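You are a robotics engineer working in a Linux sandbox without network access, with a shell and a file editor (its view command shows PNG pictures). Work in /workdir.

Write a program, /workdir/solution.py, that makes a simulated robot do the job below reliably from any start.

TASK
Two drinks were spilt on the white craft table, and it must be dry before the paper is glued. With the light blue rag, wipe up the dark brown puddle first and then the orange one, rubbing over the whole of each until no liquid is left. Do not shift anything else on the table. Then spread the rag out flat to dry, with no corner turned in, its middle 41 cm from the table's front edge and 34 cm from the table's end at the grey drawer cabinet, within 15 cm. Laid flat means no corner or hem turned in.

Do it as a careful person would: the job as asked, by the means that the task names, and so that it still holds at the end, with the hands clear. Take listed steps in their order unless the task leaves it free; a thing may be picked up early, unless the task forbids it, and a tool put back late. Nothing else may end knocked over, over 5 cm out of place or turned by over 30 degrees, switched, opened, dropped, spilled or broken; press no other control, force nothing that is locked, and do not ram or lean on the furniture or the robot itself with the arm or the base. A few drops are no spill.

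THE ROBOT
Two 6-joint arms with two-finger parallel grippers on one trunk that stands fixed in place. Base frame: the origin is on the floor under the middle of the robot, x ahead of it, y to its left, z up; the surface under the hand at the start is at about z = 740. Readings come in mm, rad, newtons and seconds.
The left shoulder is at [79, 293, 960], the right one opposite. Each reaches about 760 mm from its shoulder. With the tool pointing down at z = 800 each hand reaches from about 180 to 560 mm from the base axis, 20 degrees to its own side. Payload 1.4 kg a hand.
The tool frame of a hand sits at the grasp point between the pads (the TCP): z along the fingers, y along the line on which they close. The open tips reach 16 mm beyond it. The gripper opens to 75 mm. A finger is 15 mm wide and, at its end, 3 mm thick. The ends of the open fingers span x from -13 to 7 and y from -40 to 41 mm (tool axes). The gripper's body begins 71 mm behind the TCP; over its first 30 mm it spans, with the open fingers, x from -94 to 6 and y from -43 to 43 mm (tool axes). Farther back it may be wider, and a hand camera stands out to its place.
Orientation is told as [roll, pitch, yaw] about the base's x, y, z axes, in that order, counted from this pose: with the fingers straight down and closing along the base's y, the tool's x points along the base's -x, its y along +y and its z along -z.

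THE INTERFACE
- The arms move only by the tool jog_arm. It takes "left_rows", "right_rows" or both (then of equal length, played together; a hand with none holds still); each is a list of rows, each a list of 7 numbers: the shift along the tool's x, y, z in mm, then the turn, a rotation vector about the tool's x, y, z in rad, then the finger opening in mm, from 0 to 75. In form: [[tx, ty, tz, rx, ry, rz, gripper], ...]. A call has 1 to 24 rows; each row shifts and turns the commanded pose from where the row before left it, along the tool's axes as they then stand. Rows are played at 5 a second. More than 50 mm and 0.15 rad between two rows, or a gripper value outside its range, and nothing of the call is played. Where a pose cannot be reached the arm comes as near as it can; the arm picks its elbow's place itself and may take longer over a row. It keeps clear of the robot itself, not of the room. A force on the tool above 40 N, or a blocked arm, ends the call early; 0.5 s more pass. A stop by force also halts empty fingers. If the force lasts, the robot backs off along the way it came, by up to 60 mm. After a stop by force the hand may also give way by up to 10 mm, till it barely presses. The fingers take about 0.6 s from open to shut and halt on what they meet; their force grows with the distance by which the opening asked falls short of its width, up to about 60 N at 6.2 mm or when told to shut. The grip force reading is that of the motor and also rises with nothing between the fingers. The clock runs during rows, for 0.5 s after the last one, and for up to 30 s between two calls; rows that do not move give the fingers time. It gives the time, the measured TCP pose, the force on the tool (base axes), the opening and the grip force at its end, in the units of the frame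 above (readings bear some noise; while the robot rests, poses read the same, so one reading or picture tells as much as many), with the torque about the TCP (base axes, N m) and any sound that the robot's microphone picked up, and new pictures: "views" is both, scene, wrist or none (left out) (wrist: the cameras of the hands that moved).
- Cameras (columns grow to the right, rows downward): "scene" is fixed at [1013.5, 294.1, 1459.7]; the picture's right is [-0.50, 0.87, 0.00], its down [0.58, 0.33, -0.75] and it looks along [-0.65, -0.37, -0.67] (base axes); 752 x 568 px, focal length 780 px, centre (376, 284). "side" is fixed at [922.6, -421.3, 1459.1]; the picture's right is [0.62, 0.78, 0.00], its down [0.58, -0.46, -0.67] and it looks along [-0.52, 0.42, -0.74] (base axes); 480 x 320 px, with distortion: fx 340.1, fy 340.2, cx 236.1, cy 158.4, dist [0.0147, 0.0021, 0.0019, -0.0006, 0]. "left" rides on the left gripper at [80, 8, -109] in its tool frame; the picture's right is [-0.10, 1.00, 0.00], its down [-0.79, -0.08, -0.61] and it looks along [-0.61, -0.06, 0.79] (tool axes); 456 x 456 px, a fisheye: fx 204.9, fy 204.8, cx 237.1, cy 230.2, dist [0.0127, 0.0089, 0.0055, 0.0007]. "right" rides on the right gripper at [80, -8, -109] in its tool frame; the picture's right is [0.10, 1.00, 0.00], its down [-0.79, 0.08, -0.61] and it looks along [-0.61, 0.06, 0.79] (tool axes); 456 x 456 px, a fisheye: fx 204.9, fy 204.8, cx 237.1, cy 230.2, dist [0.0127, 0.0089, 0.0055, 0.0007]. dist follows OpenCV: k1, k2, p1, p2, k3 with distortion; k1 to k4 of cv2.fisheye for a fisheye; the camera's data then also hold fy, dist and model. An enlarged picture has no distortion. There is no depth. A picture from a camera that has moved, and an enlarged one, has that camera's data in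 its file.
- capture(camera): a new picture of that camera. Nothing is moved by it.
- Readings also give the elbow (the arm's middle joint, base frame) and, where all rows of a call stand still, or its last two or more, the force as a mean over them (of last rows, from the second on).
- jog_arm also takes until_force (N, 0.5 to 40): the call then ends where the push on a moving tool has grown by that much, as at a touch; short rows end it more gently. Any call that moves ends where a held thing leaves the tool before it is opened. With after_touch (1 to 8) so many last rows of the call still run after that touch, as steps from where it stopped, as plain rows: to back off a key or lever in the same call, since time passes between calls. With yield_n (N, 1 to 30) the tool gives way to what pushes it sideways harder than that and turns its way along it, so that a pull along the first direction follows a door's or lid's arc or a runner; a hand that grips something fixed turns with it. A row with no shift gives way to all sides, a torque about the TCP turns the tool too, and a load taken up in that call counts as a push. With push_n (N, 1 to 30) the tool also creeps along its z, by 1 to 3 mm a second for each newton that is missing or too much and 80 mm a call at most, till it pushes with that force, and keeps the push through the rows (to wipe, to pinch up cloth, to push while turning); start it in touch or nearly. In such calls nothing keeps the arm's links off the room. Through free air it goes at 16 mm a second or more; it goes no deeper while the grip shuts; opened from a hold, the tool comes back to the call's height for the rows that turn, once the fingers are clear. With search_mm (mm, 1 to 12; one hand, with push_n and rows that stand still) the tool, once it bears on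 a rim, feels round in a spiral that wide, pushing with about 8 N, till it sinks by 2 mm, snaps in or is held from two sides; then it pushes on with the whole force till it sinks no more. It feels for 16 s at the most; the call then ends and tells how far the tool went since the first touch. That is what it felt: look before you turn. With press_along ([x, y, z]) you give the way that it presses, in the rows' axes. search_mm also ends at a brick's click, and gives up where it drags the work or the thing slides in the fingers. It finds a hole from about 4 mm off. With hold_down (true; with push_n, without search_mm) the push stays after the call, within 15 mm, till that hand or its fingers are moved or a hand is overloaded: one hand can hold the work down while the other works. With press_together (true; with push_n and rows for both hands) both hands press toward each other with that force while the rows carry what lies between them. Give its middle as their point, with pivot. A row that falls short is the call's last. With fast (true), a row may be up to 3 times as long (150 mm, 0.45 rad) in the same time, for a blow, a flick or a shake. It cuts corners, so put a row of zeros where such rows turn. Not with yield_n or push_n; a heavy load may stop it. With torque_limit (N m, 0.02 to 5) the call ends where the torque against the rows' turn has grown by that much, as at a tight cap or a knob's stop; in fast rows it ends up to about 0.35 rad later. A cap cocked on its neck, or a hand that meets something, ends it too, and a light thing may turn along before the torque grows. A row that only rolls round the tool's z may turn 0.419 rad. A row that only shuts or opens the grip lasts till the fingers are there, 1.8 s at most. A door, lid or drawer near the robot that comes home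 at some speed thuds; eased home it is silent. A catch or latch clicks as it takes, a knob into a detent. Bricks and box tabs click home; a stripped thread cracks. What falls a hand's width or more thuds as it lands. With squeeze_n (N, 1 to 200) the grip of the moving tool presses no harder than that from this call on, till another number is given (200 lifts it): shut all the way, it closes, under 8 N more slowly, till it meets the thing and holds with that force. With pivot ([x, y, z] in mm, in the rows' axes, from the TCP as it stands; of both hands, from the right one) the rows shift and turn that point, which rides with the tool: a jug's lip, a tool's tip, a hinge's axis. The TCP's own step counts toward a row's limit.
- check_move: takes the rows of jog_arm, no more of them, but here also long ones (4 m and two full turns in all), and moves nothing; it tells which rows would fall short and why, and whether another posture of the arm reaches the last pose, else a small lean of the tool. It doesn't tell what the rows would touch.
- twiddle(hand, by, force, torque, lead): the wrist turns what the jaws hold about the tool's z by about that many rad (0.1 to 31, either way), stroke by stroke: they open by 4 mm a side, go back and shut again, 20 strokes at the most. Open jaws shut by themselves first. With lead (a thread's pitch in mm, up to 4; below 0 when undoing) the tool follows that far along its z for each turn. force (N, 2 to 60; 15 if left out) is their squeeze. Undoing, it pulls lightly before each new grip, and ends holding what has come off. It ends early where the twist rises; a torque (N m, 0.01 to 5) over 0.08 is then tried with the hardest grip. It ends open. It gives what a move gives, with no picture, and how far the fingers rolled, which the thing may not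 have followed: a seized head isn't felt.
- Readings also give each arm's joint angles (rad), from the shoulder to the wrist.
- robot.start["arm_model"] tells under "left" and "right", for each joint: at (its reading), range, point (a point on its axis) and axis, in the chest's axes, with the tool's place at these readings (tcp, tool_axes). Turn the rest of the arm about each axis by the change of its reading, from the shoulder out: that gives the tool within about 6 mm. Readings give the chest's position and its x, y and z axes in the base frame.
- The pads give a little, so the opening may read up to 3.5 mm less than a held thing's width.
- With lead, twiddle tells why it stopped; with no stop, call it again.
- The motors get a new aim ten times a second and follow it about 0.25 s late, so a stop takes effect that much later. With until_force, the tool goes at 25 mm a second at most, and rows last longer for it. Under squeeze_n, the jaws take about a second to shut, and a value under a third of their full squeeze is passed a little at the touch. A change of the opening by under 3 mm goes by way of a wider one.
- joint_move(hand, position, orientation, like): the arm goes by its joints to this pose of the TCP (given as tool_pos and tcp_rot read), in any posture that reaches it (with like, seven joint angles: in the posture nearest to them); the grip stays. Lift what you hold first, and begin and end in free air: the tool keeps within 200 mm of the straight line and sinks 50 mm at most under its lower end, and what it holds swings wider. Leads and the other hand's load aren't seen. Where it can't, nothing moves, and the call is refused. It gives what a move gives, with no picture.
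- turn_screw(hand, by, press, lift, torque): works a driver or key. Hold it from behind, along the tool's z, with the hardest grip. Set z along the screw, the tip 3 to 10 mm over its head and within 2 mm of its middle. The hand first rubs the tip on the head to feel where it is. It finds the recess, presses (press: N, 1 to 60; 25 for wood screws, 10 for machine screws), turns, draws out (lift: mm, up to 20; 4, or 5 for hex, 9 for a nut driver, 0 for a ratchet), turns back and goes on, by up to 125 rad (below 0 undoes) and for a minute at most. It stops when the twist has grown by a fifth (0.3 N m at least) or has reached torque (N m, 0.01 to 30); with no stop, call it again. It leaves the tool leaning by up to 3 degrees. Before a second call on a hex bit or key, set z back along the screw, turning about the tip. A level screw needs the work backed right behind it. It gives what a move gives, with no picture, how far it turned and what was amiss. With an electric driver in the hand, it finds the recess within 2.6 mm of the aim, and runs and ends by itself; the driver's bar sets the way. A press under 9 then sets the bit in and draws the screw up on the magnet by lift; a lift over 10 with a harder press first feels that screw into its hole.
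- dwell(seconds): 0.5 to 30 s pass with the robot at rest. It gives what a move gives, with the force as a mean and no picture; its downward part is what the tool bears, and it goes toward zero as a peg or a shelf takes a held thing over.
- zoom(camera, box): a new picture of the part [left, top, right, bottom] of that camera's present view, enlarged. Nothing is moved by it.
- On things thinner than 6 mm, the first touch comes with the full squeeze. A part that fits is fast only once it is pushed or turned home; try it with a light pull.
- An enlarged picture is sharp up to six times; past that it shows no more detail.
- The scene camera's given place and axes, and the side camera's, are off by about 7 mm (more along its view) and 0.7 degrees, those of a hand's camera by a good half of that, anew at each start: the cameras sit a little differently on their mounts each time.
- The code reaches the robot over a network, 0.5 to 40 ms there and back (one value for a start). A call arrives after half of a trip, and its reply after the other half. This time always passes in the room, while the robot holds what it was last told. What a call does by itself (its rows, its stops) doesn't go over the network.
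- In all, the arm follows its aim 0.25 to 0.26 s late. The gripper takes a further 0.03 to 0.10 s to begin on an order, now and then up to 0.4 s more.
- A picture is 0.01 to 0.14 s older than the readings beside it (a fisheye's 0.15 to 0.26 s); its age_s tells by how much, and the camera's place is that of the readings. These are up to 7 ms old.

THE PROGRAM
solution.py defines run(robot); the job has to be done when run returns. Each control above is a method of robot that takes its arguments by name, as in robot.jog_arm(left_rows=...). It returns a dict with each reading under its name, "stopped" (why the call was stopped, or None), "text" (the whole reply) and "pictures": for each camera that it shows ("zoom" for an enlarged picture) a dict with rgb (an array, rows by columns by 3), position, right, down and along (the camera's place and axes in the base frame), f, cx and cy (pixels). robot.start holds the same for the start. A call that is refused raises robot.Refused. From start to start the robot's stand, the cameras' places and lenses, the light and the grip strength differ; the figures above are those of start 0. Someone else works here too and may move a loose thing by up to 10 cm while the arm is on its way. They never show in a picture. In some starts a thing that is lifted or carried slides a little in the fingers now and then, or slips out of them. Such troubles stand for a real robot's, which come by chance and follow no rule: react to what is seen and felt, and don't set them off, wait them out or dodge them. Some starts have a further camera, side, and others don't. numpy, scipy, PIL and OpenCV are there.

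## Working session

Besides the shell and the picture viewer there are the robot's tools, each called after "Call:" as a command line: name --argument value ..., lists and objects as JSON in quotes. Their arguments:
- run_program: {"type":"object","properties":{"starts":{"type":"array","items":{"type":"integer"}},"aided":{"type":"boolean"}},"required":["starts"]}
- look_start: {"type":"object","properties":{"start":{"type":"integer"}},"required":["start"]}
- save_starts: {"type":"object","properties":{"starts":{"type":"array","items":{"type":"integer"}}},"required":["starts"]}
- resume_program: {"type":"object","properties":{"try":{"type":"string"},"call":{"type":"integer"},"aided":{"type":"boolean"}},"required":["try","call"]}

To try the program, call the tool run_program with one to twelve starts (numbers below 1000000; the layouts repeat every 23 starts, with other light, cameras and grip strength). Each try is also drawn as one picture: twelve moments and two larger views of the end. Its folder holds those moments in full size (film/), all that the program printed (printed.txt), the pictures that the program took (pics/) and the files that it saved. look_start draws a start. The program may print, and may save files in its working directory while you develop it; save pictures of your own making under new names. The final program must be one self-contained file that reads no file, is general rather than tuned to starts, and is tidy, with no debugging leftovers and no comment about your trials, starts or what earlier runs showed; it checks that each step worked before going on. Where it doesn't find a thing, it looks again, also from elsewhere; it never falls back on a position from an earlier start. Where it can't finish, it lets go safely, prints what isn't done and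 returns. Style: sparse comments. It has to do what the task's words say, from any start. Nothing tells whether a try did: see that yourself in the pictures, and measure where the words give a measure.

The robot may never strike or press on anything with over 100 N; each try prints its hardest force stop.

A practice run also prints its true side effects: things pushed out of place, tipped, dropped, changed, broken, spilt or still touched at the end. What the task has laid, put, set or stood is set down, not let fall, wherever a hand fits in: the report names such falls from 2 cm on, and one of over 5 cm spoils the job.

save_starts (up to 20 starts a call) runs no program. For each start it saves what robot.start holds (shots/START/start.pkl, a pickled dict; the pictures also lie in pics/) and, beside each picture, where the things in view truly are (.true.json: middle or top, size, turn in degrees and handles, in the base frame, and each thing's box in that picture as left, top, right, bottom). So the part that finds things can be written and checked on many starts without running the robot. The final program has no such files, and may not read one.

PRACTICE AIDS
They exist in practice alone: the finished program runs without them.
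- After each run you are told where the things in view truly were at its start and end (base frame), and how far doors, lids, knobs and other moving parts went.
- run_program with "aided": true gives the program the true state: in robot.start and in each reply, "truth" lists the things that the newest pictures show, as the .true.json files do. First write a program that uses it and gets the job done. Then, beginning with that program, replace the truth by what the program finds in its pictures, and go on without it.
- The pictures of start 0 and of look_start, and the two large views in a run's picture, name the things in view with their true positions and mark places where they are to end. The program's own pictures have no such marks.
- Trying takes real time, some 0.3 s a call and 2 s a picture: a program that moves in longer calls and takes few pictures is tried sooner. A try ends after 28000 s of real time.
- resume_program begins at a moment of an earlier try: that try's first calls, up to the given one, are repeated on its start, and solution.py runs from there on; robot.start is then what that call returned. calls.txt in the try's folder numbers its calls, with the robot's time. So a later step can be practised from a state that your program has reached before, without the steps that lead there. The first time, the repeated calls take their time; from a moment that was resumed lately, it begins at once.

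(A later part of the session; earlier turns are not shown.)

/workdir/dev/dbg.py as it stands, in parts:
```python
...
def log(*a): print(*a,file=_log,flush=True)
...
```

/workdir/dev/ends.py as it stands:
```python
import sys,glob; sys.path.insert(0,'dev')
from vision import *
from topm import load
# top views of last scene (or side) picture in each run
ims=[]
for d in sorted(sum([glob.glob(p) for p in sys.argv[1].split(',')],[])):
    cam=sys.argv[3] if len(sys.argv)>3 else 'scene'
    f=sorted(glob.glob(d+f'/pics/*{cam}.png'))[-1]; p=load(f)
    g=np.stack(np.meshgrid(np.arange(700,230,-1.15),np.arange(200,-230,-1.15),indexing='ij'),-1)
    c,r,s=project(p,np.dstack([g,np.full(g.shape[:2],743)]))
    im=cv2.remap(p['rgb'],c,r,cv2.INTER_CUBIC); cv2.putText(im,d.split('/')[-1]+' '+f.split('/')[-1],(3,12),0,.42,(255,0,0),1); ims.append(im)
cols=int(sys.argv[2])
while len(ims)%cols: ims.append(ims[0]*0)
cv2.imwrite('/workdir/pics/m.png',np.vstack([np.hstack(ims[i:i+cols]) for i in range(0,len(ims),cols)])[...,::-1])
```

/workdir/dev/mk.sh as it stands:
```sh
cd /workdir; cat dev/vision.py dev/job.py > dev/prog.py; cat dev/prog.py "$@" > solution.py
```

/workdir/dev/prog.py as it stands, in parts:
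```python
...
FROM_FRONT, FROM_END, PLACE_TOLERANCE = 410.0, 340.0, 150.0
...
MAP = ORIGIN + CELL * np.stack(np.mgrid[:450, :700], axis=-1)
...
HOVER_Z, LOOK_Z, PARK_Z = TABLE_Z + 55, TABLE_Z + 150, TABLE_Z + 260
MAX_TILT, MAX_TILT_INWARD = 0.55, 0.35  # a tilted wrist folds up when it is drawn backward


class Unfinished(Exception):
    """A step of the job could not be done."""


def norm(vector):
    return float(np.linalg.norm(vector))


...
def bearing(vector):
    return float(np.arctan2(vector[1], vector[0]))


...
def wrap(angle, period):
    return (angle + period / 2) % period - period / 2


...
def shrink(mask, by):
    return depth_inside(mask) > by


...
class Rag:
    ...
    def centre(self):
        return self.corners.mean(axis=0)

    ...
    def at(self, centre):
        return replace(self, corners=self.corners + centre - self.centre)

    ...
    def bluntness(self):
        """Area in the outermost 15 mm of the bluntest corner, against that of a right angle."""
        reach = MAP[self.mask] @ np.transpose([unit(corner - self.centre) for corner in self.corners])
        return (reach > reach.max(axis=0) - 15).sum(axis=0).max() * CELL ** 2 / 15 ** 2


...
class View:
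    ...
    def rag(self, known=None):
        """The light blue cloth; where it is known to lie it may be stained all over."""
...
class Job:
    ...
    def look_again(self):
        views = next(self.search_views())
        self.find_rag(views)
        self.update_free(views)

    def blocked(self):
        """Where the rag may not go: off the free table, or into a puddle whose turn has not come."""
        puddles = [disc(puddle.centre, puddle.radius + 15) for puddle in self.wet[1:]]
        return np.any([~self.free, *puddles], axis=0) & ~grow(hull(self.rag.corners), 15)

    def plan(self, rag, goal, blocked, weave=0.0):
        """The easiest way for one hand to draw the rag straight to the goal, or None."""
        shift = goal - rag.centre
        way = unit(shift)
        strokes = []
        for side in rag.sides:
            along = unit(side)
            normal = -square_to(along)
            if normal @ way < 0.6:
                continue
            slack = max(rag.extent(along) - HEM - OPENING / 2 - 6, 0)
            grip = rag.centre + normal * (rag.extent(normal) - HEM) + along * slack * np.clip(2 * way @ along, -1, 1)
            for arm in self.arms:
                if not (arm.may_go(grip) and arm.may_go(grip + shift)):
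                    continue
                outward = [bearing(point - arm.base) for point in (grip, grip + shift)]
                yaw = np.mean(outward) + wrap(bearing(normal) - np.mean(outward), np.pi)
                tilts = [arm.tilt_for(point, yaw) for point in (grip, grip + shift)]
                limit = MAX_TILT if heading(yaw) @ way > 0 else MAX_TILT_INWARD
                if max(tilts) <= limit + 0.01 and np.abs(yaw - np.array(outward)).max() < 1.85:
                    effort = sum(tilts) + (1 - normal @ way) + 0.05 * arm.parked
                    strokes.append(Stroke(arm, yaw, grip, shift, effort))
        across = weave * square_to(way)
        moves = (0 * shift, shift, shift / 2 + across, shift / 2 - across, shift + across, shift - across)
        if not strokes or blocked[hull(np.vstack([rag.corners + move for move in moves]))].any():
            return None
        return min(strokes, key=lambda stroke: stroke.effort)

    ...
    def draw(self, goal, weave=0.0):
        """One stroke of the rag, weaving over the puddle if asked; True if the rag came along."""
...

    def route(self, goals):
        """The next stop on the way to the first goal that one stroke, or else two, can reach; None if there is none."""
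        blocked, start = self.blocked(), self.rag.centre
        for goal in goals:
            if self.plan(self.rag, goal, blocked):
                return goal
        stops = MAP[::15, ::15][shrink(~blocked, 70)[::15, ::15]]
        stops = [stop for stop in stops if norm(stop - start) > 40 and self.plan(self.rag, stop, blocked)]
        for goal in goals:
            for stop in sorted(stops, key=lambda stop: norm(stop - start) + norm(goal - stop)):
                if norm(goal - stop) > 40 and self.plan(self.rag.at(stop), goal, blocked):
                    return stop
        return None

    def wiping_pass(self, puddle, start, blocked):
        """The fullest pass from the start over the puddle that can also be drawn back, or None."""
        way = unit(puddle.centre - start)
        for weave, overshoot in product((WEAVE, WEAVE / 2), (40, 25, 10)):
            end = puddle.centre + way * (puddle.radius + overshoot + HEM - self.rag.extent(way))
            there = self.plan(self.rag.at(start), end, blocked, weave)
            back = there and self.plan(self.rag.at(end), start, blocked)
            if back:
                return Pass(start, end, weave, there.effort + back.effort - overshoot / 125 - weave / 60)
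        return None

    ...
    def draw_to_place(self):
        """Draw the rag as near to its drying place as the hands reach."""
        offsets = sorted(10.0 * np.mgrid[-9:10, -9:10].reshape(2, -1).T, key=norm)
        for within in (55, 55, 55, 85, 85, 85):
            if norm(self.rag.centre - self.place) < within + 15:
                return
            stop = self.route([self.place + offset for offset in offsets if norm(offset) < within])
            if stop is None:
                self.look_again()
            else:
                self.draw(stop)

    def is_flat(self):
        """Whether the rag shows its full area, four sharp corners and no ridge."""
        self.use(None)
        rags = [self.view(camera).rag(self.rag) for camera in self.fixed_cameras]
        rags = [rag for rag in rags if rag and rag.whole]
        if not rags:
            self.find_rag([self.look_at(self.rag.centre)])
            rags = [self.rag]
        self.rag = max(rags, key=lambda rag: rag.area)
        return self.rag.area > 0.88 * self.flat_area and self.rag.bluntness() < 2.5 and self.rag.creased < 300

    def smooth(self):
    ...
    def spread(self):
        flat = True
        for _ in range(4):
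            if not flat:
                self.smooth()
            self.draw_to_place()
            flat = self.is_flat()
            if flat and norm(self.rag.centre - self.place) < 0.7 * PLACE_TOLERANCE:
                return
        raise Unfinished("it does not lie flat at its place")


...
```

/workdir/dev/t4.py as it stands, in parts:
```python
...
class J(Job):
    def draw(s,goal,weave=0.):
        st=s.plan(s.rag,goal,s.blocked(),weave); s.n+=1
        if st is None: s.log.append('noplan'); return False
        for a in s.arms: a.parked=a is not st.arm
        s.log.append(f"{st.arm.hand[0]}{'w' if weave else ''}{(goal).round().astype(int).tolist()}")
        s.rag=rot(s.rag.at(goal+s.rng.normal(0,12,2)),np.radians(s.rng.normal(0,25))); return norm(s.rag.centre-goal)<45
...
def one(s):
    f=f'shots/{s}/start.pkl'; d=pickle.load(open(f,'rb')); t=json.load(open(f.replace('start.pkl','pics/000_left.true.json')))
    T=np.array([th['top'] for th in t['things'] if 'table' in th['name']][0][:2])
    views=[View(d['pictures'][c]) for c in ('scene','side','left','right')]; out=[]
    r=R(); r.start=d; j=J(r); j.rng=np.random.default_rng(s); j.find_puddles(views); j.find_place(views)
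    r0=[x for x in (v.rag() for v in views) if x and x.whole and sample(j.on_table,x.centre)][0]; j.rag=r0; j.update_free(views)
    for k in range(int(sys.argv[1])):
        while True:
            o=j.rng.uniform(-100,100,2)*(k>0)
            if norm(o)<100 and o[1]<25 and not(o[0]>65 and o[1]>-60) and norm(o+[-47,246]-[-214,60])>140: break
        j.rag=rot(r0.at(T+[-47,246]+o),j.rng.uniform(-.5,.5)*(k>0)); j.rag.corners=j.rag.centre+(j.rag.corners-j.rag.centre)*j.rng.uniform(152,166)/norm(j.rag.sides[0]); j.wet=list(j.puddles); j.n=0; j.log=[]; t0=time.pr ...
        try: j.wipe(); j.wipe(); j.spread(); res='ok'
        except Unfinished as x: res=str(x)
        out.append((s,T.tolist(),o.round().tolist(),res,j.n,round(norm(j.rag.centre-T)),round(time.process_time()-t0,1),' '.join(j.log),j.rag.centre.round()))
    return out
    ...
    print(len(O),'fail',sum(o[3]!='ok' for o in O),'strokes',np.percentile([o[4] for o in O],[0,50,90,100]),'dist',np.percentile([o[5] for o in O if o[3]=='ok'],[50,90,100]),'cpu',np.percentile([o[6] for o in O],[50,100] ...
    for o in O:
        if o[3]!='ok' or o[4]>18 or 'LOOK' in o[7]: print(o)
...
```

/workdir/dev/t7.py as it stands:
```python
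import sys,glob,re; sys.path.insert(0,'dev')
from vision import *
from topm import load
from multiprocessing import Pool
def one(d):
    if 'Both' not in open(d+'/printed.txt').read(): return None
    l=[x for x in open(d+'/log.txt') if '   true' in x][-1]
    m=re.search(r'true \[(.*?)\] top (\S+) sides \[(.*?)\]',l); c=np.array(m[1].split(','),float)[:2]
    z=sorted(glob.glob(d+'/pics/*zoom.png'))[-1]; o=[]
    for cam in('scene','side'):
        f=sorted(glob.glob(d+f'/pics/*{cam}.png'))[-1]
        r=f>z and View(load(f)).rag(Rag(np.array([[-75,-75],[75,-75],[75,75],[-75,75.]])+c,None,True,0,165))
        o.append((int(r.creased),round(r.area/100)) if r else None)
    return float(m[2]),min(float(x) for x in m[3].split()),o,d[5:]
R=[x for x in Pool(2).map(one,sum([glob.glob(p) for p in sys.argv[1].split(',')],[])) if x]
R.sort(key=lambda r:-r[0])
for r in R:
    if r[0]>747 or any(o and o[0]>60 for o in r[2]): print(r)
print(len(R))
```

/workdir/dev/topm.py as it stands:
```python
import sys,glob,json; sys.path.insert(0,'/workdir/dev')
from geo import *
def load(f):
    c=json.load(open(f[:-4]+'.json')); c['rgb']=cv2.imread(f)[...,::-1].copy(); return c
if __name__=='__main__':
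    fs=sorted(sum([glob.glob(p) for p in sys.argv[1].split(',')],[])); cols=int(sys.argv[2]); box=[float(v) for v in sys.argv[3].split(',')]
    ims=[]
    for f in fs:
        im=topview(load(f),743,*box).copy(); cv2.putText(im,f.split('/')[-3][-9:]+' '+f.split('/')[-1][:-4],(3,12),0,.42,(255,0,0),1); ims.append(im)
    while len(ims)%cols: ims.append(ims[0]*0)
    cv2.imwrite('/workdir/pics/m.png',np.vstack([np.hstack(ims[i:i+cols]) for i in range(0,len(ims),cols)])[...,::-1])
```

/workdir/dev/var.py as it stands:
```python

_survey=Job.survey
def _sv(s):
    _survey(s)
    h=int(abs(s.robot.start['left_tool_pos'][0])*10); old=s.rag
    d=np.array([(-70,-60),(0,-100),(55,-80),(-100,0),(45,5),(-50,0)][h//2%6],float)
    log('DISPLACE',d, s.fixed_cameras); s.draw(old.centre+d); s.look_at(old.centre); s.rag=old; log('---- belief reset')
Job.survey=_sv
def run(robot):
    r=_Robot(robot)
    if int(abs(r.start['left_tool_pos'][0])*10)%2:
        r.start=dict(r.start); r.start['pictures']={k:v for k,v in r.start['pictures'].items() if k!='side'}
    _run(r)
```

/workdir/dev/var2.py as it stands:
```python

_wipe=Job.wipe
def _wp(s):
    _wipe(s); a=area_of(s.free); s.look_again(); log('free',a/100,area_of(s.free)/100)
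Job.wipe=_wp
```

```bash
cd /workdir && python3 - <<'EOF'
p='dev/job.py'; s=open(p).read()
def rep(a,b,n=1):
    global s
    assert s.count(a)==n,(a,s.count(a))
    s=s.replace(a,b)
rep("def plan(self, rag, goal, blocked, weave=0.0):","def plan(self, rag, goal, blocked, weave=0.0, slant=MAX_SLANT):")
rep("if normal @ way < 0.6:","if normal @ way < np.cos(slant):")
rep("def route(self, goals):","def route(self, goals, slant=MAX_SLANT):")
a=s.index("        blocked, start = self.blocked(), self.rag.centre"); b=s.index("    def wiping_pass(")
s=s[:a]+'''        blocked, start = self.blocked(), self.rag.centre

        def joins(first, second):
            return self.plan(self.rag.at(first), second, blocked, slant=slant)

        for goal in goals:
            if joins(start, goal):
                return goal
        stops = MAP[::15, ::15][shrink(~blocked, 70)[::15, ::15]]
        stops = [stop for stop in stops if norm(stop - start) > 40 and joins(start, stop)]
        for goal in goals:
            for stop in sorted(stops, key=lambda stop: norm(stop - start) + norm(goal - stop)):
                if norm(goal - stop) > 40 and joins(stop, goal):
                    return stop
        return None

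'''+s[b:]
a=s.index("        for within in (55, 55"); b=s.index("    def is_flat(")
s=s[:a]+'''        for within, slant in ((55, GENTLE_SLANT), (85, GENTLE_SLANT), (85, MAX_SLANT)):
            goals = [self.place + offset for offset in offsets if norm(offset) < within]
            for _ in range(3):
                if norm(self.rag.centre - self.place) < within + 15:
                    return
                stop = self.route(goals, slant)
                if stop is None:
                    break
                self.draw(stop)

'''+s[b:]
rep('''        return self.rag.area > 0.88 * self.flat_area and self.rag.bluntness() < 2.5 and self.rag.creased < 300
''','''        smooth = all(rag.creased < 150 for rag in rags)
        return smooth and self.rag.area > 0.88 * self.flat_area and self.rag.bluntness() < 2.5
''')
rep('''            if flat and norm(self.rag.centre - self.place) < 0.7 * PLACE_TOLERANCE:
                return
''','''            if flat and norm(self.rag.centre - self.place) < 0.7 * PLACE_TOLERANCE:
                return
            self.look_again()
''')
open(p,'w').write(s)
p='dev/vision.py'; s=open(p).read()
rep('''

class Unfinished''','''
GENTLE_SLANT, MAX_SLANT = 0.5, 0.93  # a hem that is drawn at a slant puckers


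class Unfinished''')
s=s.replace("drawn backward\n\nGENTLE","drawn backward\nGENTLE")
open(p,'w').write(s)
p='dev/t4.py'; s=open(p).read()
rep("""s.log.append(f"{st.arm.hand[0]}""","""s.mis=np.degrees(abs(wrap(bearing(st.shift)-st.yaw,np.pi)))
        s.log.append(f"{st.arm.hand[0]}""")
rep("j.rag.centre.round()))","j.rag.centre.round(),j.mis))")
rep("    for o in O:","    print('final slant',np.percentile([o[-1] for o in O],[50,90,95,100]))\n    for o in O:")
open(p,'w').write(s)
EOF
sh dev/mk.sh dev/dbg.py; sed -n 22,38p dev/prog.py; awk 'length>120' dev/prog.py; time python3 dev/t4.py 12 0,1,2,3,6,9,100,104,4,7
```

```text
AHEAD = (np.abs(MAP[..., 0] - 400) < 200) & (np.abs(MAP[..., 1]) < 300)
TABLE, THING, HIDDEN = 1, 2, 3

TOOL_DOWN = np.diag([-1.0, 1.0, -1.0])
TIP = np.array([-3.0, 0.0, 16.0])  # between the fingertips, in the tool frame
OPENING = 64.0
PUSH_N = 3.0
HEM = 21.0  # the fingertips press this far inside the rag's outline
LAG = 12.0  # sliding fingertips trail their command by about this much
WEAVE = OPENING / 2 + LAG
NEAREST_X = 262.0  # a pressing hand is sent no nearer to the trunk
HOVER_Z, LOOK_Z, PARK_Z = TABLE_Z + 55, TABLE_Z + 150, TABLE_Z + 260
MAX_TILT, MAX_TILT_INWARD = 0.55, 0.35  # a tilted wrist folds up when it is drawn backward
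GENTLE_SLANT, MAX_SLANT = 0.5, 0.93  # a hem that is drawn at a slant puckers


class Unfinished(Exception):
120 fail 0 strokes [10. 13. 15. 18.] dist [34.5 57.1 68. ] cpu [2.6 6.8]
final slant [17.41277289 27.30164505 28.12025505 28.53332628]
(0, [585.0, -30.0], [0.0, -0.0], 'ok', 18, 63, 6.1, 'l[358, 172] l[368, 27] l[355, 172] lw[368, 26] l[321, 164] l[336, -34] r[293, -101] r[353, 0] r[400, -145] r[319, -45] rw[407, -161] r[300, -230] r[360, -295] r[443, -297] r[450, -10] r[540, -130] r[480, -130] r[524, -64]', array([529., -59.]), np.float64(27.754958942898973))
real	3m47.290s
user	6m6.510s
sys	0m1.315s
```

```bash
cd /workdir && sh dev/mk.sh dev/dbg.py dev/var2.py dev/var.py
```

```text
(no output)
```

Call:
run_program --starts '[31008,5001,31005,110,118,116,5004,5007,5003,1,7,10]' --aided true

```text
start 31008: the program ran to its end; ended at 239 s after 180 calls; force stops 0; side effects: none; picture: runs/023_start31008/film.png
truly, at the start (base frame, mm): blue rag middle [489.0, 266.0, 743.0]; left of the table top [535.0, 20.0, 740.0], turned -90.0 degrees
truly, at the end (base frame, mm): blue rag middle [544.0, -50.0, 743.0]; left of the table top [535.0, 20.0, 740.0], turned -90.0 degrees; decoupage glue lid middle [483.0, -502.0, 832.0], turned -110.0 degrees; decoupage glue jar middle [483.0, -502.0, 788.0], turned -110.0 degrees; long gingham paper middle [639.0, -382.0, 745.0]; pine shelf block middle [662.0, 275.0, 749.0], turned -94.0 degrees; house-shaped wooden box middle [542.0, -589.0, 758.0], turned -130.0 degrees; red house plaque middle [539.0, -593.0, 749.0], turned -130.0 degrees
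truly, parts that move: brayer roller turns from 0 (shut) to 360 (open) degrees: -0.3 at the start, -0.3 to -0.3 on the way, -0.3 at the end
Both puddles are wiped up and the rag lies flat at its place.

start 5001: the program ran to its end; ended at 217 s after 176 calls; force stops 0; side effects: none; picture: runs/023_start5001/film.png
truly, at the start (base frame, mm): blue rag middle [489.0, 266.0, 743.0]; left of the table top [535.0, 20.0, 740.0], turned -90.0 degrees; pine shelf block middle [662.0, 275.0, 749.0], turned -94.0 degrees; decoupage glue lid middle [483.0, -502.0, 832.0], turned -110.0 degrees; decoupage glue jar middle [483.0, -502.0, 788.0], turned -110.0 degrees
truly, at the end (base frame, mm): blue rag middle [548.0, 39.0, 743.0]; left of the table top [535.0, 20.0, 740.0], turned -90.0 degrees; decoupage glue lid middle [483.0, -502.0, 832.0], turned -110.0 degrees; decoupage glue jar middle [483.0, -502.0, 788.0], turned -110.0 degrees; long gingham paper middle [639.0, -382.0, 745.0]; house-shaped wooden box middle [542.0, -589.0, 758.0], turned -130.0 degrees; red house plaque middle [539.0, -593.0, 749.0], turned -130.0 degrees; pine shelf block middle [662.0, 275.0, 749.0], turned -94.0 degrees
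truly, parts that move: brayer roller turns from 0 (shut) to 360 (open) degrees: -0.3 at the start, -0.3 to -0.3 on the way, -0.3 at the end
Both puddles are wiped up and the rag lies flat at its place.

start 31005: the program ran to its end; ended at 228 s after 185 calls; force stops 0; side effects: none; picture: runs/023_start31005/film.png
truly, at the start (base frame, mm): blue rag middle [489.0, 266.0, 743.0]; left of the table top [535.0, 20.0, 740.0], turned -90.0 degrees; pine shelf block middle [662.0, 275.0, 749.0], turned -94.0 degrees; decoupage glue lid middle [483.0, -502.0, 832.0], turned -110.0 degrees
truly, at the end (base frame, mm): blue rag middle [539.0, 20.0, 743.0]; left of the table top [535.0, 20.0, 740.0], turned -90.0 degrees; decoupage glue lid middle [483.0, -502.0, 832.0], turned -110.0 degrees; decoupage glue jar middle [483.0, -502.0, 788.0], turned -110.0 degrees; long gingham paper middle [639.0, -382.0, 745.0]; house-shaped wooden box middle [542.0, -589.0, 758.0], turned -130.0 degrees; red house plaque middle [539.0, -593.0, 749.0], turned -130.0 degrees; pine shelf block middle [662.0, 275.0, 749.0], turned -94.0 degrees
truly, parts that move: brayer roller turns from 0 (shut) to 360 (open) degrees: -0.3 at the start, -0.3 to -0.3 on the way, -0.3 at the end
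Both puddles are wiped up and the rag lies flat at its place.

start 110: the program ran to its end; ended at 207 s after 167 calls; force stops 0; side effects: none; picture: runs/023_start110/film.png
truly, at the start (base frame, mm): blue rag middle [489.0, 216.0, 743.0]; left of the table top [535.0, -30.0, 740.0], turned -90.0 degrees; decoupage glue lid middle [483.0, -552.0, 832.0], turned -110.0 degrees; decoupage glue jar middle [483.0, -552.0, 788.0], turned -110.0 degrees; long gingham paper middle [639.0, -432.0, 745.0]
truly, at the end (base frame, mm): blue rag middle [543.0, -15.0, 743.0]; left of the table top [535.0, -30.0, 740.0], turned -90.0 degrees; decoupage glue lid middle [483.0, -552.0, 832.0], turned -110.0 degrees; decoupage glue jar middle [483.0, -552.0, 788.0], turned -110.0 degrees; long gingham paper middle [639.0, -432.0, 745.0]; pine shelf block middle [662.0, 225.0, 749.0], turned -94.0 degrees
truly, parts that move: brayer roller turns from 0 (shut) to 360 (open) degrees: -0.3 at the start, -0.3 to -0.3 on the way, -0.3 at the end
Both puddles are wiped up and the rag lies flat at its place.

start 118: the program ran to its end; ended at 220 s after 181 calls; force stops 0; side effects: none; picture: runs/023_start118/film.png
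truly, at the start (base frame, mm): blue rag middle [539.0, 216.0, 743.0]; left of the table top [585.0, -30.0, 740.0], turned -90.0 degrees
truly, at the end (base frame, mm): blue rag middle [562.0, -43.0, 743.0]; left of the table top [585.0, -30.0, 740.0], turned -90.0 degrees; decoupage glue lid middle [533.0, -552.0, 832.0], turned -110.0 degrees; decoupage glue jar middle [533.0, -552.0, 788.0], turned -110.0 degrees
truly, parts that move: brayer roller turns from 0 (shut) to 360 (open) degrees: -0.3 at the start, -0.3 to -0.3 on the way, -0.3 at the end
Both puddles are wiped up and the rag lies flat at its place.

start 116: the program ran to its end; ended at 228 s after 167 calls; force stops 0; side effects: none; picture: runs/023_start116/film.png
truly, at the start (base frame, mm): blue rag middle [489.0, 266.0, 743.0]; left of the table top [535.0, 20.0, 740.0], turned -90.0 degrees; pine shelf block middle [662.0, 275.0, 749.0], turned -94.0 degrees
truly, at the end (base frame, mm): blue rag middle [543.0, 24.0, 743.0]; left of the table top [535.0, 20.0, 740.0], turned -90.0 degrees; decoupage glue lid middle [483.0, -502.0, 832.0], turned -110.0 degrees; decoupage glue jar middle [483.0, -502.0, 788.0], turned -110.0 degrees; long gingham paper middle [639.0, -382.0, 745.0]; house-shaped wooden box middle [542.0, -589.0, 758.0], turned -130.0 degrees; red house plaque middle [539.0, -593.0, 749.0], turned -130.0 degrees; pine shelf block middle [662.0, 275.0, 749.0], turned -94.0 degrees
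Both puddles are wiped up and the rag lies flat at its place.

start 5004: the program ran to its end; ended at 183 s after 147 calls; force stops 0; side effects: none; picture: runs/023_start5004/film.png
truly, at the start (base frame, mm): blue rag middle [489.0, 216.0, 743.0]; left of the table top [535.0, -30.0, 740.0], turned -90.0 degrees; pine shelf block middle [662.0, 225.0, 749.0], turned -94.0 degrees
truly, at the end (base frame, mm): blue rag middle [541.0, -36.0, 743.0]; left of the table top [535.0, -30.0, 740.0], turned -90.0 degrees; decoupage glue lid middle [483.0, -552.0, 832.0], turned -110.0 degrees; decoupage glue jar middle [483.0, -552.0, 788.0], turned -110.0 degrees; long gingham paper middle [639.0, -432.0, 745.0]; pine shelf block middle [662.0, 225.0, 749.0], turned -94.0 degrees
truly, parts that move: brayer roller turns from 0 (shut) to 360 (open) degrees: -0.3 at the start, -0.3 to -0.3 on the way, -0.3 at the end
Both puddles are wiped up and the rag lies flat at its place.

start 5007: the program ran to its end; ended at 184 s after 149 calls; force stops 0; side effects: none; picture: runs/023_start5007/film.png
truly, at the start (base frame, mm): blue rag middle [489.0, 216.0, 743.0]; left of the table top [535.0, -30.0, 740.0], turned -90.0 degrees; pine shelf block middle [662.0, 225.0, 749.0], turned -94.0 degrees
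truly, at the end (base frame, mm): blue rag middle [547.0, -26.0, 743.0]; left of the table top [535.0, -30.0, 740.0], turned -90.0 degrees; decoupage glue lid middle [483.0, -552.0, 832.0], turned -110.0 degrees; decoupage glue jar middle [483.0, -552.0, 788.0], turned -110.0 degrees; long gingham paper middle [639.0, -431.0, 745.0]; pine shelf block middle [662.0, 225.0, 749.0], turned -94.0 degrees
truly, parts that move: brayer roller turns from 0 (shut) to 360 (open) degrees: -0.3 at the start, -0.3 to -0.3 on the way, -0.3 at the end
Both puddles are wiped up and the rag lies flat at its place.

start 5003: the program ran to its end; ended at 211 s after 161 calls; force stops 0; side effects: none; picture: runs/023_start5003/film.png
truly, at the start (base frame, mm): blue rag middle [489.0, 216.0, 743.0]; left of the table top [535.0, -30.0, 740.0], turned -90.0 degrees; decoupage glue lid middle [483.0, -552.0, 832.0], turned -110.0 degrees; decoupage glue jar middle [483.0, -552.0, 788.0], turned -110.0 degrees; long gingham paper middle [639.0, -432.0, 745.0]; pine shelf block middle [662.0, 225.0, 749.0], turned -94.0 degrees
truly, at the end (base frame, mm): blue rag middle [542.0, -24.0, 743.0]; left of the table top [535.0, -30.0, 740.0], turned -90.0 degrees; decoupage glue lid middle [483.0, -552.0, 832.0], turned -110.0 degrees; decoupage glue jar middle [483.0, -552.0, 788.0], turned -110.0 degrees; long gingham paper middle [639.0, -432.0, 745.0]; pine shelf block middle [662.0, 225.0, 749.0], turned -94.0 degrees
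truly, parts that move: brayer roller turns from 0 (shut) to 360 (open) degrees: -0.3 at the start, -0.3 to -0.3 on the way, -0.3 at the end
Both puddles are wiped up and the rag lies flat at its place.

start 1: the program ran to its end; ended at 209 s after 165 calls; force stops 0; side effects: none; picture: runs/023_start1/film.png
truly, at the start (base frame, mm): blue rag middle [489.0, 266.0, 743.0]; left of the table top [535.0, 20.0, 740.0], turned -90.0 degrees; pine shelf block middle [662.0, 275.0, 749.0], turned -94.0 degrees
truly, at the end (base frame, mm): blue rag middle [536.0, 24.0, 743.0]; left of the table top [535.0, 20.0, 740.0], turned -90.0 degrees; decoupage glue lid middle [483.0, -502.0, 832.0], turned -110.0 degrees; decoupage glue jar middle [483.0, -502.0, 788.0], turned -110.0 degrees; long gingham paper middle [639.0, -382.0, 745.0]; house-shaped wooden box middle [542.0, -589.0, 758.0], turned -130.0 degrees; red house plaque middle [539.0, -593.0, 749.0], turned -130.0 degrees; pine shelf block middle [662.0, 275.0, 749.0], turned -94.0 degrees
Both puddles are wiped up and the rag lies flat at its place.

start 7: the program ran to its end; ended at 209 s after 165 calls; force stops 0; side effects: none; picture: runs/023_start7/film.png
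truly, at the start (base frame, mm): blue rag middle [489.0, 266.0, 743.0]; left of the table top [535.0, 20.0, 740.0], turned -90.0 degrees
truly, at the end (base frame, mm): blue rag middle [531.0, 41.0, 743.0]; left of the table top [535.0, 20.0, 740.0], turned -90.0 degrees; decoupage glue lid middle [483.0, -502.0, 832.0], turned -110.0 degrees; decoupage glue jar middle [483.0, -502.0, 788.0], turned -110.0 degrees; long gingham paper middle [639.0, -381.0, 745.0]; pine shelf block middle [662.0, 275.0, 749.0], turned -94.0 degrees; house-shaped wooden box middle [543.0, -589.0, 758.0], turned -130.0 degrees; red house plaque middle [539.0, -593.0, 749.0], turned -130.0 degrees
truly, parts that move: brayer roller turns from 0 (shut) to 360 (open) degrees: -0.3 at the start, -0.3 to -0.3 on the way, -0.3 at the end
Both puddles are wiped up and the rag lies flat at its place.

start 10: the program ran to its end; ended at 234 s after 182 calls; force stops 0; side effects: none; picture: runs/023_start10/film.png
truly, at the start (base frame, mm): blue rag middle [489.0, 266.0, 743.0]; left of the table top [535.0, 20.0, 740.0], turned -90.0 degrees; pine shelf block middle [662.0, 275.0, 749.0], turned -94.0 degrees
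truly, at the end (base frame, mm): blue rag middle [552.0, 43.0, 743.0]; left of the table top [535.0, 20.0, 740.0], turned -90.0 degrees; decoupage glue lid middle [483.0, -502.0, 832.0], turned -110.0 degrees; decoupage glue jar middle [483.0, -502.0, 788.0], turned -110.0 degrees; long gingham paper middle [639.0, -382.0, 745.0]; house-shaped wooden box middle [542.0, -589.0, 758.0], turned -130.0 degrees; red house plaque middle [539.0, -593.0, 749.0], turned -130.0 degrees; pine shelf block middle [662.0, 275.0, 749.0], turned -94.0 degrees
truly, parts that move: brayer roller turns from 0 (shut) to 360 (open) degrees: -0.3 at the start, -0.3 to -0.3 on the way, -0.3 at the end
Both puddles are wiped up and the rag lies flat at its place.
```

```bash
cd /workdir; grep -H -E 'STOPPED|REACH|smooth|is_flat.*False|leftover.*-> \[|press.*False' runs/023*/log.txt | cut -c6-190; for d in runs/023*; do grep '   true' $d/log.txt | tail -1; done; python3 dev/ends.py 'runs/023*' 4; sh dev/mk.sh; sed -n '423,$p' solution.py
```

```text
023_start110/log.txt:REACH left hand out of reach, approached as far as the arm can: row 15 (row 15: the arm would meet the robot's body; short by 7.0 mm and 0.0 rad)
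          true [536.0, 24.0, 743.0] top 746.0 sides [146. 147. 144. 146.] z [744. 743. 743. 745.]
          true [552.0, 43.0, 743.0] top 748.0 sides [144. 141. 146. 146.] z [743. 743. 743. 745.]
          true [543.0, -15.0, 743.0] top 745.0 sides [140. 147. 146. 146.] z [745. 744. 743. 743.]
          true [543.0, 24.0, 743.0] top 745.0 sides [147. 146. 145. 146.] z [743. 743. 743. 745.]
          true [562.0, -43.0, 743.0] top 745.0 sides [146. 146. 147. 141.] z [743. 743. 743. 744.]
          true [539.0, 20.0, 743.0] top 747.0 sides [145. 146. 145. 146.] z [743. 743. 743. 745.]
          true [544.0, -50.0, 743.0] top 744.0 sides [148. 146. 142. 145.] z [744. 743. 743. 744.]
          true [548.0, 39.0, 743.0] top 751.0 sides [146. 142. 140. 147.] z [745. 743. 743. 743.]
          true [542.0, -24.0, 743.0] top 745.0 sides [146. 147. 147. 142.] z [745. 743. 743. 743.]
          true [541.0, -36.0, 743.0] top 746.0 sides [137. 146. 147. 146.] z [745. 743. 743. 743.]
          true [547.0, -26.0, 743.0] top 745.0 sides [144. 146. 147. 146.] z [745. 744. 743. 743.]
          true [531.0, 41.0, 743.0] top 750.0 sides [145. 139. 140. 145.] z [745. 743. 743. 743.]
        return self.grip + np.outer([-1, 1], heading(self.yaw + np.pi / 2)) * (OPENING / 2 + 2)


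@dataclass
class Pass:
    start: np.ndarray
    end: np.ndarray
    weave: float
    effort: float


def agreed(points, within):
    """Indices of the largest group of points that lie close together."""
    groups = [[i for i, other in enumerate(points) if norm(other - point) < within] for point in points]
    return max(groups, key=len, default=[])


class Job:
    def __init__(self, robot):
        self.robot = robot
        self.arms = [Arm(robot, hand) for hand in ("left", "right")]
        self.fixed_cameras = [name for name in robot.start["pictures"] if name in ("scene", "side")]
        self.rag = None
        self.flat_area = None
        self.place = None
        self.puddles, self.wet = [], []
        self.on_table = np.ones(MAP.shape[:2], bool)
        self.free = np.zeros(MAP.shape[:2], bool)

    def view(self, camera):
        return View(self.robot.capture(camera=camera)["pictures"][camera])

    def enlarged(self, camera, point):
        picture = self.robot.start["pictures"][camera]
        column, row, _ = project(picture, np.append(point, TABLE_Z))
        half = 130 * picture["f"] / norm(picture["position"] - np.append(point, TABLE_Z))
        height, width = picture["rgb"].shape[:2]
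        box = np.clip([column - half, row - half, column + half, row + half], 0, [width, height] * 2)
        return View(self.robot.zoom(camera=camera, box=box.astype(int).tolist())["pictures"]["zoom"])

    def use(self, arm):
        for other in self.arms:
            if other is not arm:
                other.park()
        return arm

    def look_at(self, point):
        arm = self.use(min(self.arms, key=lambda arm: norm(point - arm.base) + 250 * arm.parked))
        arm.look_at(point)
        return self.view(arm.hand)

    def search_views(self):
        """Ever more views of the table: first with the hands out of the way, then from above its parts."""
        self.use(None)
        yield [self.view(camera) for camera in self.fixed_cameras + [arm.hand for arm in self.arms]]
        for arm in self.arms:
            for point in arm.base * [1, 0.5] + np.array([[400, 0], [200, 0]]):
                yield [self.look_at(point)]

    def survey(self):
        """Find the puddles, the drying place, the rag and the free part of the table."""
        pictures = self.robot.start["pictures"]
        views = [View(pictures[camera]) for camera in self.fixed_cameras + [arm.hand for arm in self.arms]]
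        more = self.search_views()
        while not (self.find_puddles(views) and self.find_place(views)):
            further = next(more, None)
            if further is None:
                raise Unfinished("the puddles or the table's edges were not found")
            views += further
        self.wet = list(self.puddles)
        self.find_rag(views)
        self.measure_rag(views[:len(self.fixed_cameras)])
        self.update_free(views)

    def find_puddles(self, views):
        seen = [puddle for view in views for puddle in view.puddles()]
        self.puddles = []
        for name in ("brown", "orange"):
            alike = [puddle for puddle in seen if puddle.name == name]
            group = [alike[i] for i in agreed([puddle.centre for puddle in alike], 60)]
            if len(group) < 2:
                return False
            self.puddles.append(Puddle(name, np.median([puddle.centre for puddle in group], axis=0),
                                       np.median([puddle.radius for puddle in group])))
        return True

    def find_place(self, views):
        """Measure from the front edge and from the end by the cabinet, the only end within the map."""
        middle = np.mean([puddle.centre for puddle in self.puddles], axis=0)
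        edges = []
        for outward in np.array([[-1.0, 0], [0, 1.0]]):
            lines = [(normal, distance - normal @ middle)
                     for length, normal, distance in (view.edge(outward) for view in views) if length > 200]
            group = [lines[i] for i in agreed([gap for _, gap in lines], 40)]
            if len(group) < 2:
                return False
            normal = unit(np.median([normal for normal, _ in group], axis=0))
            edges.append((normal, np.median([gap for _, gap in group]) + normal @ middle))
        normals, distances = (np.array(part) for part in zip(*edges))
        self.place = np.linalg.solve(normals, distances - [FROM_FRONT, FROM_END])
        self.on_table = (MAP @ normals.T < distances + 20).all(axis=-1)
        return True

    def find_rag(self, views=()):
        """Spot the rag in any view, then take its outline from close above."""
        more = self.search_views()
        while views is not None:
            for rag in [view.rag(self.rag) for view in views]:
                if rag and sample(self.on_table, rag.centre):
                    rag = self.look_at(rag.centre).rag(rag)
                    if rag:
                        self.rag = rag
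                        return
            views = next(more, None)
        raise Unfinished("the rag was not found")

    def measure_rag(self, views):
        """The size of the flat rag; the fixed cameras give it more truly than a hand's does."""
        rags = [rag for rag in (view.rag(self.rag) for view in views) if rag and rag.whole]
        self.flat_area = np.mean([rag.area for rag in rags]) if rags else 0.92 * self.rag.area
        self.rag.longest = 1.08 * np.median([norm(side) for rag in rags + [self.rag] for side in rag.sides])

    def update_free(self, views):
        seen = np.any([shrink(~view.hidden, 15) for view in views], axis=0)
        bare = np.any([shrink(view.table, 15) for view in views], axis=0)
        covered = [grow(rag.mask, 25) for rag in (view.rag(self.rag) for view in views) if rag]
        covered += [disc(puddle.centre, puddle.radius + 50) for puddle in self.puddles]
        free = np.where(seen, bare, self.free) | np.any(covered, axis=0)
        self.free = shrink(grow(free, 18), 18) & self.on_table

    def look_again(self):
        views = next(self.search_views())
        self.find_rag(views)
        self.update_free(views)

    def blocked(self):
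        """Where the rag may not go: off the free table, or into a puddle whose turn has not come."""
        puddles = [disc(puddle.centre, puddle.radius + 15) for puddle in self.wet[1:]]
        return np.any([~self.free, *puddles], axis=0) & ~grow(hull(self.rag.corners), 15)

    def plan(self, rag, goal, blocked, weave=0.0, slant=MAX_SLANT):
        """The easiest way for one hand to draw the rag straight to the goal, or None."""
        shift = goal - rag.centre
        way = unit(shift)
        strokes = []
        for side in rag.sides:
            along = unit(side)
            normal = -square_to(along)
            if normal @ way < np.cos(slant):
                continue
            slack = max(rag.extent(along) - HEM - OPENING / 2 - 6, 0)
            grip = rag.centre + normal * (rag.extent(normal) - HEM) + along * slack * np.clip(2 * way @ along, -1, 1)
            for arm in self.arms:
                if not (arm.may_go(grip) and arm.may_go(grip + shift)):
                    continue
                outward = [bearing(point - arm.base) for point in (grip, grip + shift)]
                yaw = np.mean(outward) + wrap(bearing(normal) - np.mean(outward), np.pi)
                tilts = [arm.tilt_for(point, yaw) for point in (grip, grip + shift)]
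                limit = MAX_TILT if heading(yaw) @ way > 0 else MAX_TILT_INWARD
                if max(tilts) <= limit + 0.01 and np.abs(yaw - np.array(outward)).max() < 1.85:
                    effort = sum(tilts) + (1 - normal @ way) + 0.05 * arm.parked
                    strokes.append(Stroke(arm, yaw, grip, shift, effort))
        across = weave * square_to(way)
        moves = (0 * shift, shift, shift / 2 + across, shift / 2 - across, shift + across, shift - across)
        if not strokes or blocked[hull(np.vstack([rag.corners + move for move in moves]))].any():
            return None
        return min(strokes, key=lambda stroke: stroke.effort)

    def line_up(self, stroke):
        """Hover over the hem and correct the stroke by what the hand's own camera sees."""
        arm, offset = self.use(stroke.arm), stroke.grip - self.rag.centre
        rag, goal = self.rag, self.rag.centre + stroke.shift
        for _ in range(3):
            if not arm.hover(stroke.grip, stroke.yaw):
                return None
            view = self.view(arm.hand)
            last, rag = rag, view.rag(rag)
            if rag is None or norm(rag.centre - self.rag.centre) > 60:
                return None
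            stroke.yaw += wrap(bearing(rag.sides[0]) - stroke.yaw, np.pi / 2)
            normal = heading(stroke.yaw) * np.sign(heading(stroke.yaw) @ offset)
            stroke.grip = rag.centre + offset + normal * (rag.extent(normal) - HEM - normal @ offset)
            if norm(rag.centre - last.centre) < 25:
                break
        depth = depth_inside(rag.mask)
        while sample(depth, stroke.tips()).min() < HEM - 3 and norm(stroke.grip - rag.centre) > 10:
            stroke.grip = stroke.grip + 2 * unit(rag.centre - stroke.grip)
        for puddle, seen in product(self.wet[:1], view.puddles()):
            if norm(seen.centre - puddle.centre) < 50 and seen.radius > 0.8 * puddle.radius:
                goal = goal + seen.centre - puddle.centre
                puddle.centre = seen.centre
        stroke.shift = goal - rag.centre
        return rag

    def take_hold(self, stroke):
        """Press the fingertips on the rag's leading hem; False if the rag is not under them."""
        rag = self.line_up(stroke)
        if rag and stroke.arm.press(stroke.grip, stroke.yaw):
            if self.view(stroke.arm.hand).table[shrink(rag.mask, 15)].mean() < 0.1:
                self.rag = rag
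                return True
        stroke.arm.lift()
        self.find_rag([self.view(stroke.arm.hand)])
        return False

    def draw(self, goal, weave=0.0):
        """One stroke of the rag, weaving over the puddle if asked; True if the rag came along."""
        stroke = self.plan(self.rag, goal, self.blocked(), weave)
        if stroke is None or not self.take_hold(stroke):
            return False
        way, goal = unit(stroke.shift), self.rag.centre + stroke.shift
        points = []
        if weave:
            puddle = self.wet[0]
            for count, distance in enumerate(np.arange(-puddle.radius - 6, puddle.radius + 7, 12)):
                points.append(puddle.centre + distance * way + (-1) ** count * weave * square_to(way))
        stroke.arm.slide(points + [stroke.grip + stroke.shift + LAG * way])
        stroke.arm.lift()
        view, self.rag = self.view(stroke.arm.hand), self.rag.at(goal)
        rag = view.rag(self.rag)
        if rag and norm(rag.centre - goal) < 45:
            self.rag = rag
        else:
            self.find_rag([view])
        if not weave:
            stroke.arm.level(way, wrap(bearing(self.rag.sides[0]) - stroke.yaw, np.pi / 2))
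        return norm(self.rag.centre - goal) < 45

    def route(self, goals, slant=MAX_SLANT):
        """The next stop on the way to the first goal that one stroke, or else two, can reach; None if there is none."""
        blocked, start = self.blocked(), self.rag.centre

        def joins(first, second):
            return self.plan(self.rag.at(first), second, blocked, slant=slant)

        for goal in goals:
            if joins(start, goal):
                return goal
        stops = MAP[::15, ::15][shrink(~blocked, 70)[::15, ::15]]
        stops = [stop for stop in stops if norm(stop - start) > 40 and joins(start, stop)]
        for goal in goals:
            for stop in sorted(stops, key=lambda stop: norm(stop - start) + norm(goal - stop)):
                if norm(goal - stop) > 40 and joins(stop, goal):
                    return stop
        return None

    def wiping_pass(self, puddle, start, blocked):
        """The fullest pass from the start over the puddle that can also be drawn back, or None."""
        way = unit(puddle.centre - start)
        for weave, overshoot in product((WEAVE, WEAVE / 2), (40, 25, 10)):
            end = puddle.centre + way * (puddle.radius + overshoot + HEM - self.rag.extent(way))
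            there = self.plan(self.rag.at(start), end, blocked, weave)
            back = there and self.plan(self.rag.at(end), start, blocked)
            if back:
                return Pass(start, end, weave, there.effort + back.effort - overshoot / 125 - weave / 60)
        return None

    def draw_beside(self, puddle):
        """Get the rag ready for a pass over the puddle, clear of it, and return that pass."""
        for attempt in range(10):
            blocked, here, options = self.blocked(), self.rag.centre, []
            for turn in np.arange(16) * np.pi / 8:
                way = heading(bearing(self.rag.sides[0]) + turn)
                starts = [puddle.centre + way * (puddle.radius + self.rag.extent(way) + gap) for gap in (35, 18)]
                option = self.wiping_pass(puddle, starts[0], blocked) or self.wiping_pass(puddle, starts[1], blocked)
                if option:
                    option.effort += norm(option.start - here) / 500
                    options.append(option)
            options.sort(key=lambda option: option.effort)
            gap = norm(puddle.centre - here) - puddle.radius - self.rag.extent(unit(puddle.centre - here))
            ready = 5 < gap < 100 and self.wiping_pass(puddle, here, blocked)
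            if ready and (not options or ready.effort < options[0].effort + 0.3 * (attempt + 1)):
                return ready
            stop = self.route([option.start for option in options if norm(option.start - here) > 15])
            if stop is not None:
                self.draw(stop)
            elif ready:
                return ready
            elif attempt < 2:
                self.look_again()
            else:
                raise Unfinished("there is no free way for the rag")
        raise Unfinished("the rag does not follow the fingers")

    def rub(self, puddle, weaving):
        for _ in range(4):
            wipe = self.draw_beside(puddle)
            if self.draw(wipe.end, wipe.weave if weaving else 0.0):
                return
        raise Unfinished("the rag does not follow the fingers")

    def leftover(self, puddle):
        """A point where liquid may be left on or around a puddle's place; None if all is seen to be dry."""
        self.draw_beside(puddle)
        views = [self.look_at(puddle.centre)] + [self.view(camera) for camera in self.fixed_cameras]
        self.update_free(views)
        zone = disc(puddle.centre, puddle.radius + 90) & ~grow(self.blocked(), 20)
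        zone |= disc(puddle.centre, puddle.radius + 20)
        masks = [view.liquid(puddle, zone) for view in views + [self.enlarged("scene", puddle.centre)]]
        masks = [mask for mask in masks if mask is not None]
        if not masks:
            return puddle.centre
        points = MAP[max(masks, key=area_of)]
        if len(points) < 3:
            return None
        return points[np.linalg.norm(points - points.mean(axis=0), axis=1).argmin()]

    def wipe(self):
        """Take up the next puddle in a straight stroke, then rub over its whole place until nothing is left."""
        puddle = self.wet[0]
        self.rub(puddle, weaving=False)
        for _ in range(5):
            self.rub(puddle, weaving=True)
            left = self.leftover(puddle)
            if left is None:
                self.wet.remove(puddle)
                return
            puddle.centre = left
        raise Unfinished("some liquid is left")

    def draw_to_place(self):
        """Draw the rag as near to its drying place as the hands reach."""
        offsets = sorted(10.0 * np.mgrid[-9:10, -9:10].reshape(2, -1).T, key=norm)
        for within, slant in ((55, GENTLE_SLANT), (85, GENTLE_SLANT), (85, MAX_SLANT)):
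            goals = [self.place + offset for offset in offsets if norm(offset) < within]
            for _ in range(3):
                if norm(self.rag.centre - self.place) < within + 15:
                    return
                stop = self.route(goals, slant)
                if stop is None:
                    break
                self.draw(stop)

    def is_flat(self):
        """Whether the rag shows its full area, four sharp corners and no ridge."""
        self.use(None)
        rags = [self.view(camera).rag(self.rag) for camera in self.fixed_cameras]
        rags = [rag for rag in rags if rag and rag.whole]
        if not rags:
            self.find_rag([self.look_at(self.rag.centre)])
            rags = [self.rag]
        self.rag = max(rags, key=lambda rag: rag.area)
        smooth = all(rag.creased < 150 for rag in rags)
        return smooth and self.rag.area > 0.88 * self.flat_area and self.rag.bluntness() < 2.5

    def smooth(self):
        """Draw the rag by its other hems in turn, which pulls out ridges and unrolls a tucked-in hem."""
        inward = min((unit(side) for side in self.rag.sides), key=lambda way: way[0])
        for shift in (190 * inward, 120 * square_to(inward), -150 * square_to(inward)):
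            for share in (1.0, 0.7, 0.4):
                goal = self.rag.centre + share * shift
                if self.plan(self.rag, goal, self.blocked()):
                    self.draw(goal)
                    break

    def spread(self):
        flat = True
        for _ in range(4):
            if not flat:
                self.smooth()
            self.draw_to_place()
            flat = self.is_flat()
            if flat and norm(self.rag.centre - self.place) < 0.7 * PLACE_TOLERANCE:
                return
            self.look_again()
        raise Unfinished("it does not lie flat at its place")


def run(robot):
    job = Job(robot)
    steps = [("find the rag, the puddles and the drying place", job.survey),
             ("wipe up the brown puddle", job.wipe),
             ("wipe up the orange puddle", job.wipe),
             ("spread the rag out", job.spread)]
    try:
        while steps:
            steps[0][1]()
            steps.pop(0)
        print("Both puddles are wiped up and the rag lies flat at its place.")
    except (Unfinished, robot.Refused) as problem:
        print(f"Not done: {'; '.join(name for name, _ in steps)} ({problem}).")
    for arm in job.arms:
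        with suppress(robot.Refused):
            arm.park()
        if not arm.parked:
            print(f"Not done: move the {arm.hand} hand out of the way.")
```

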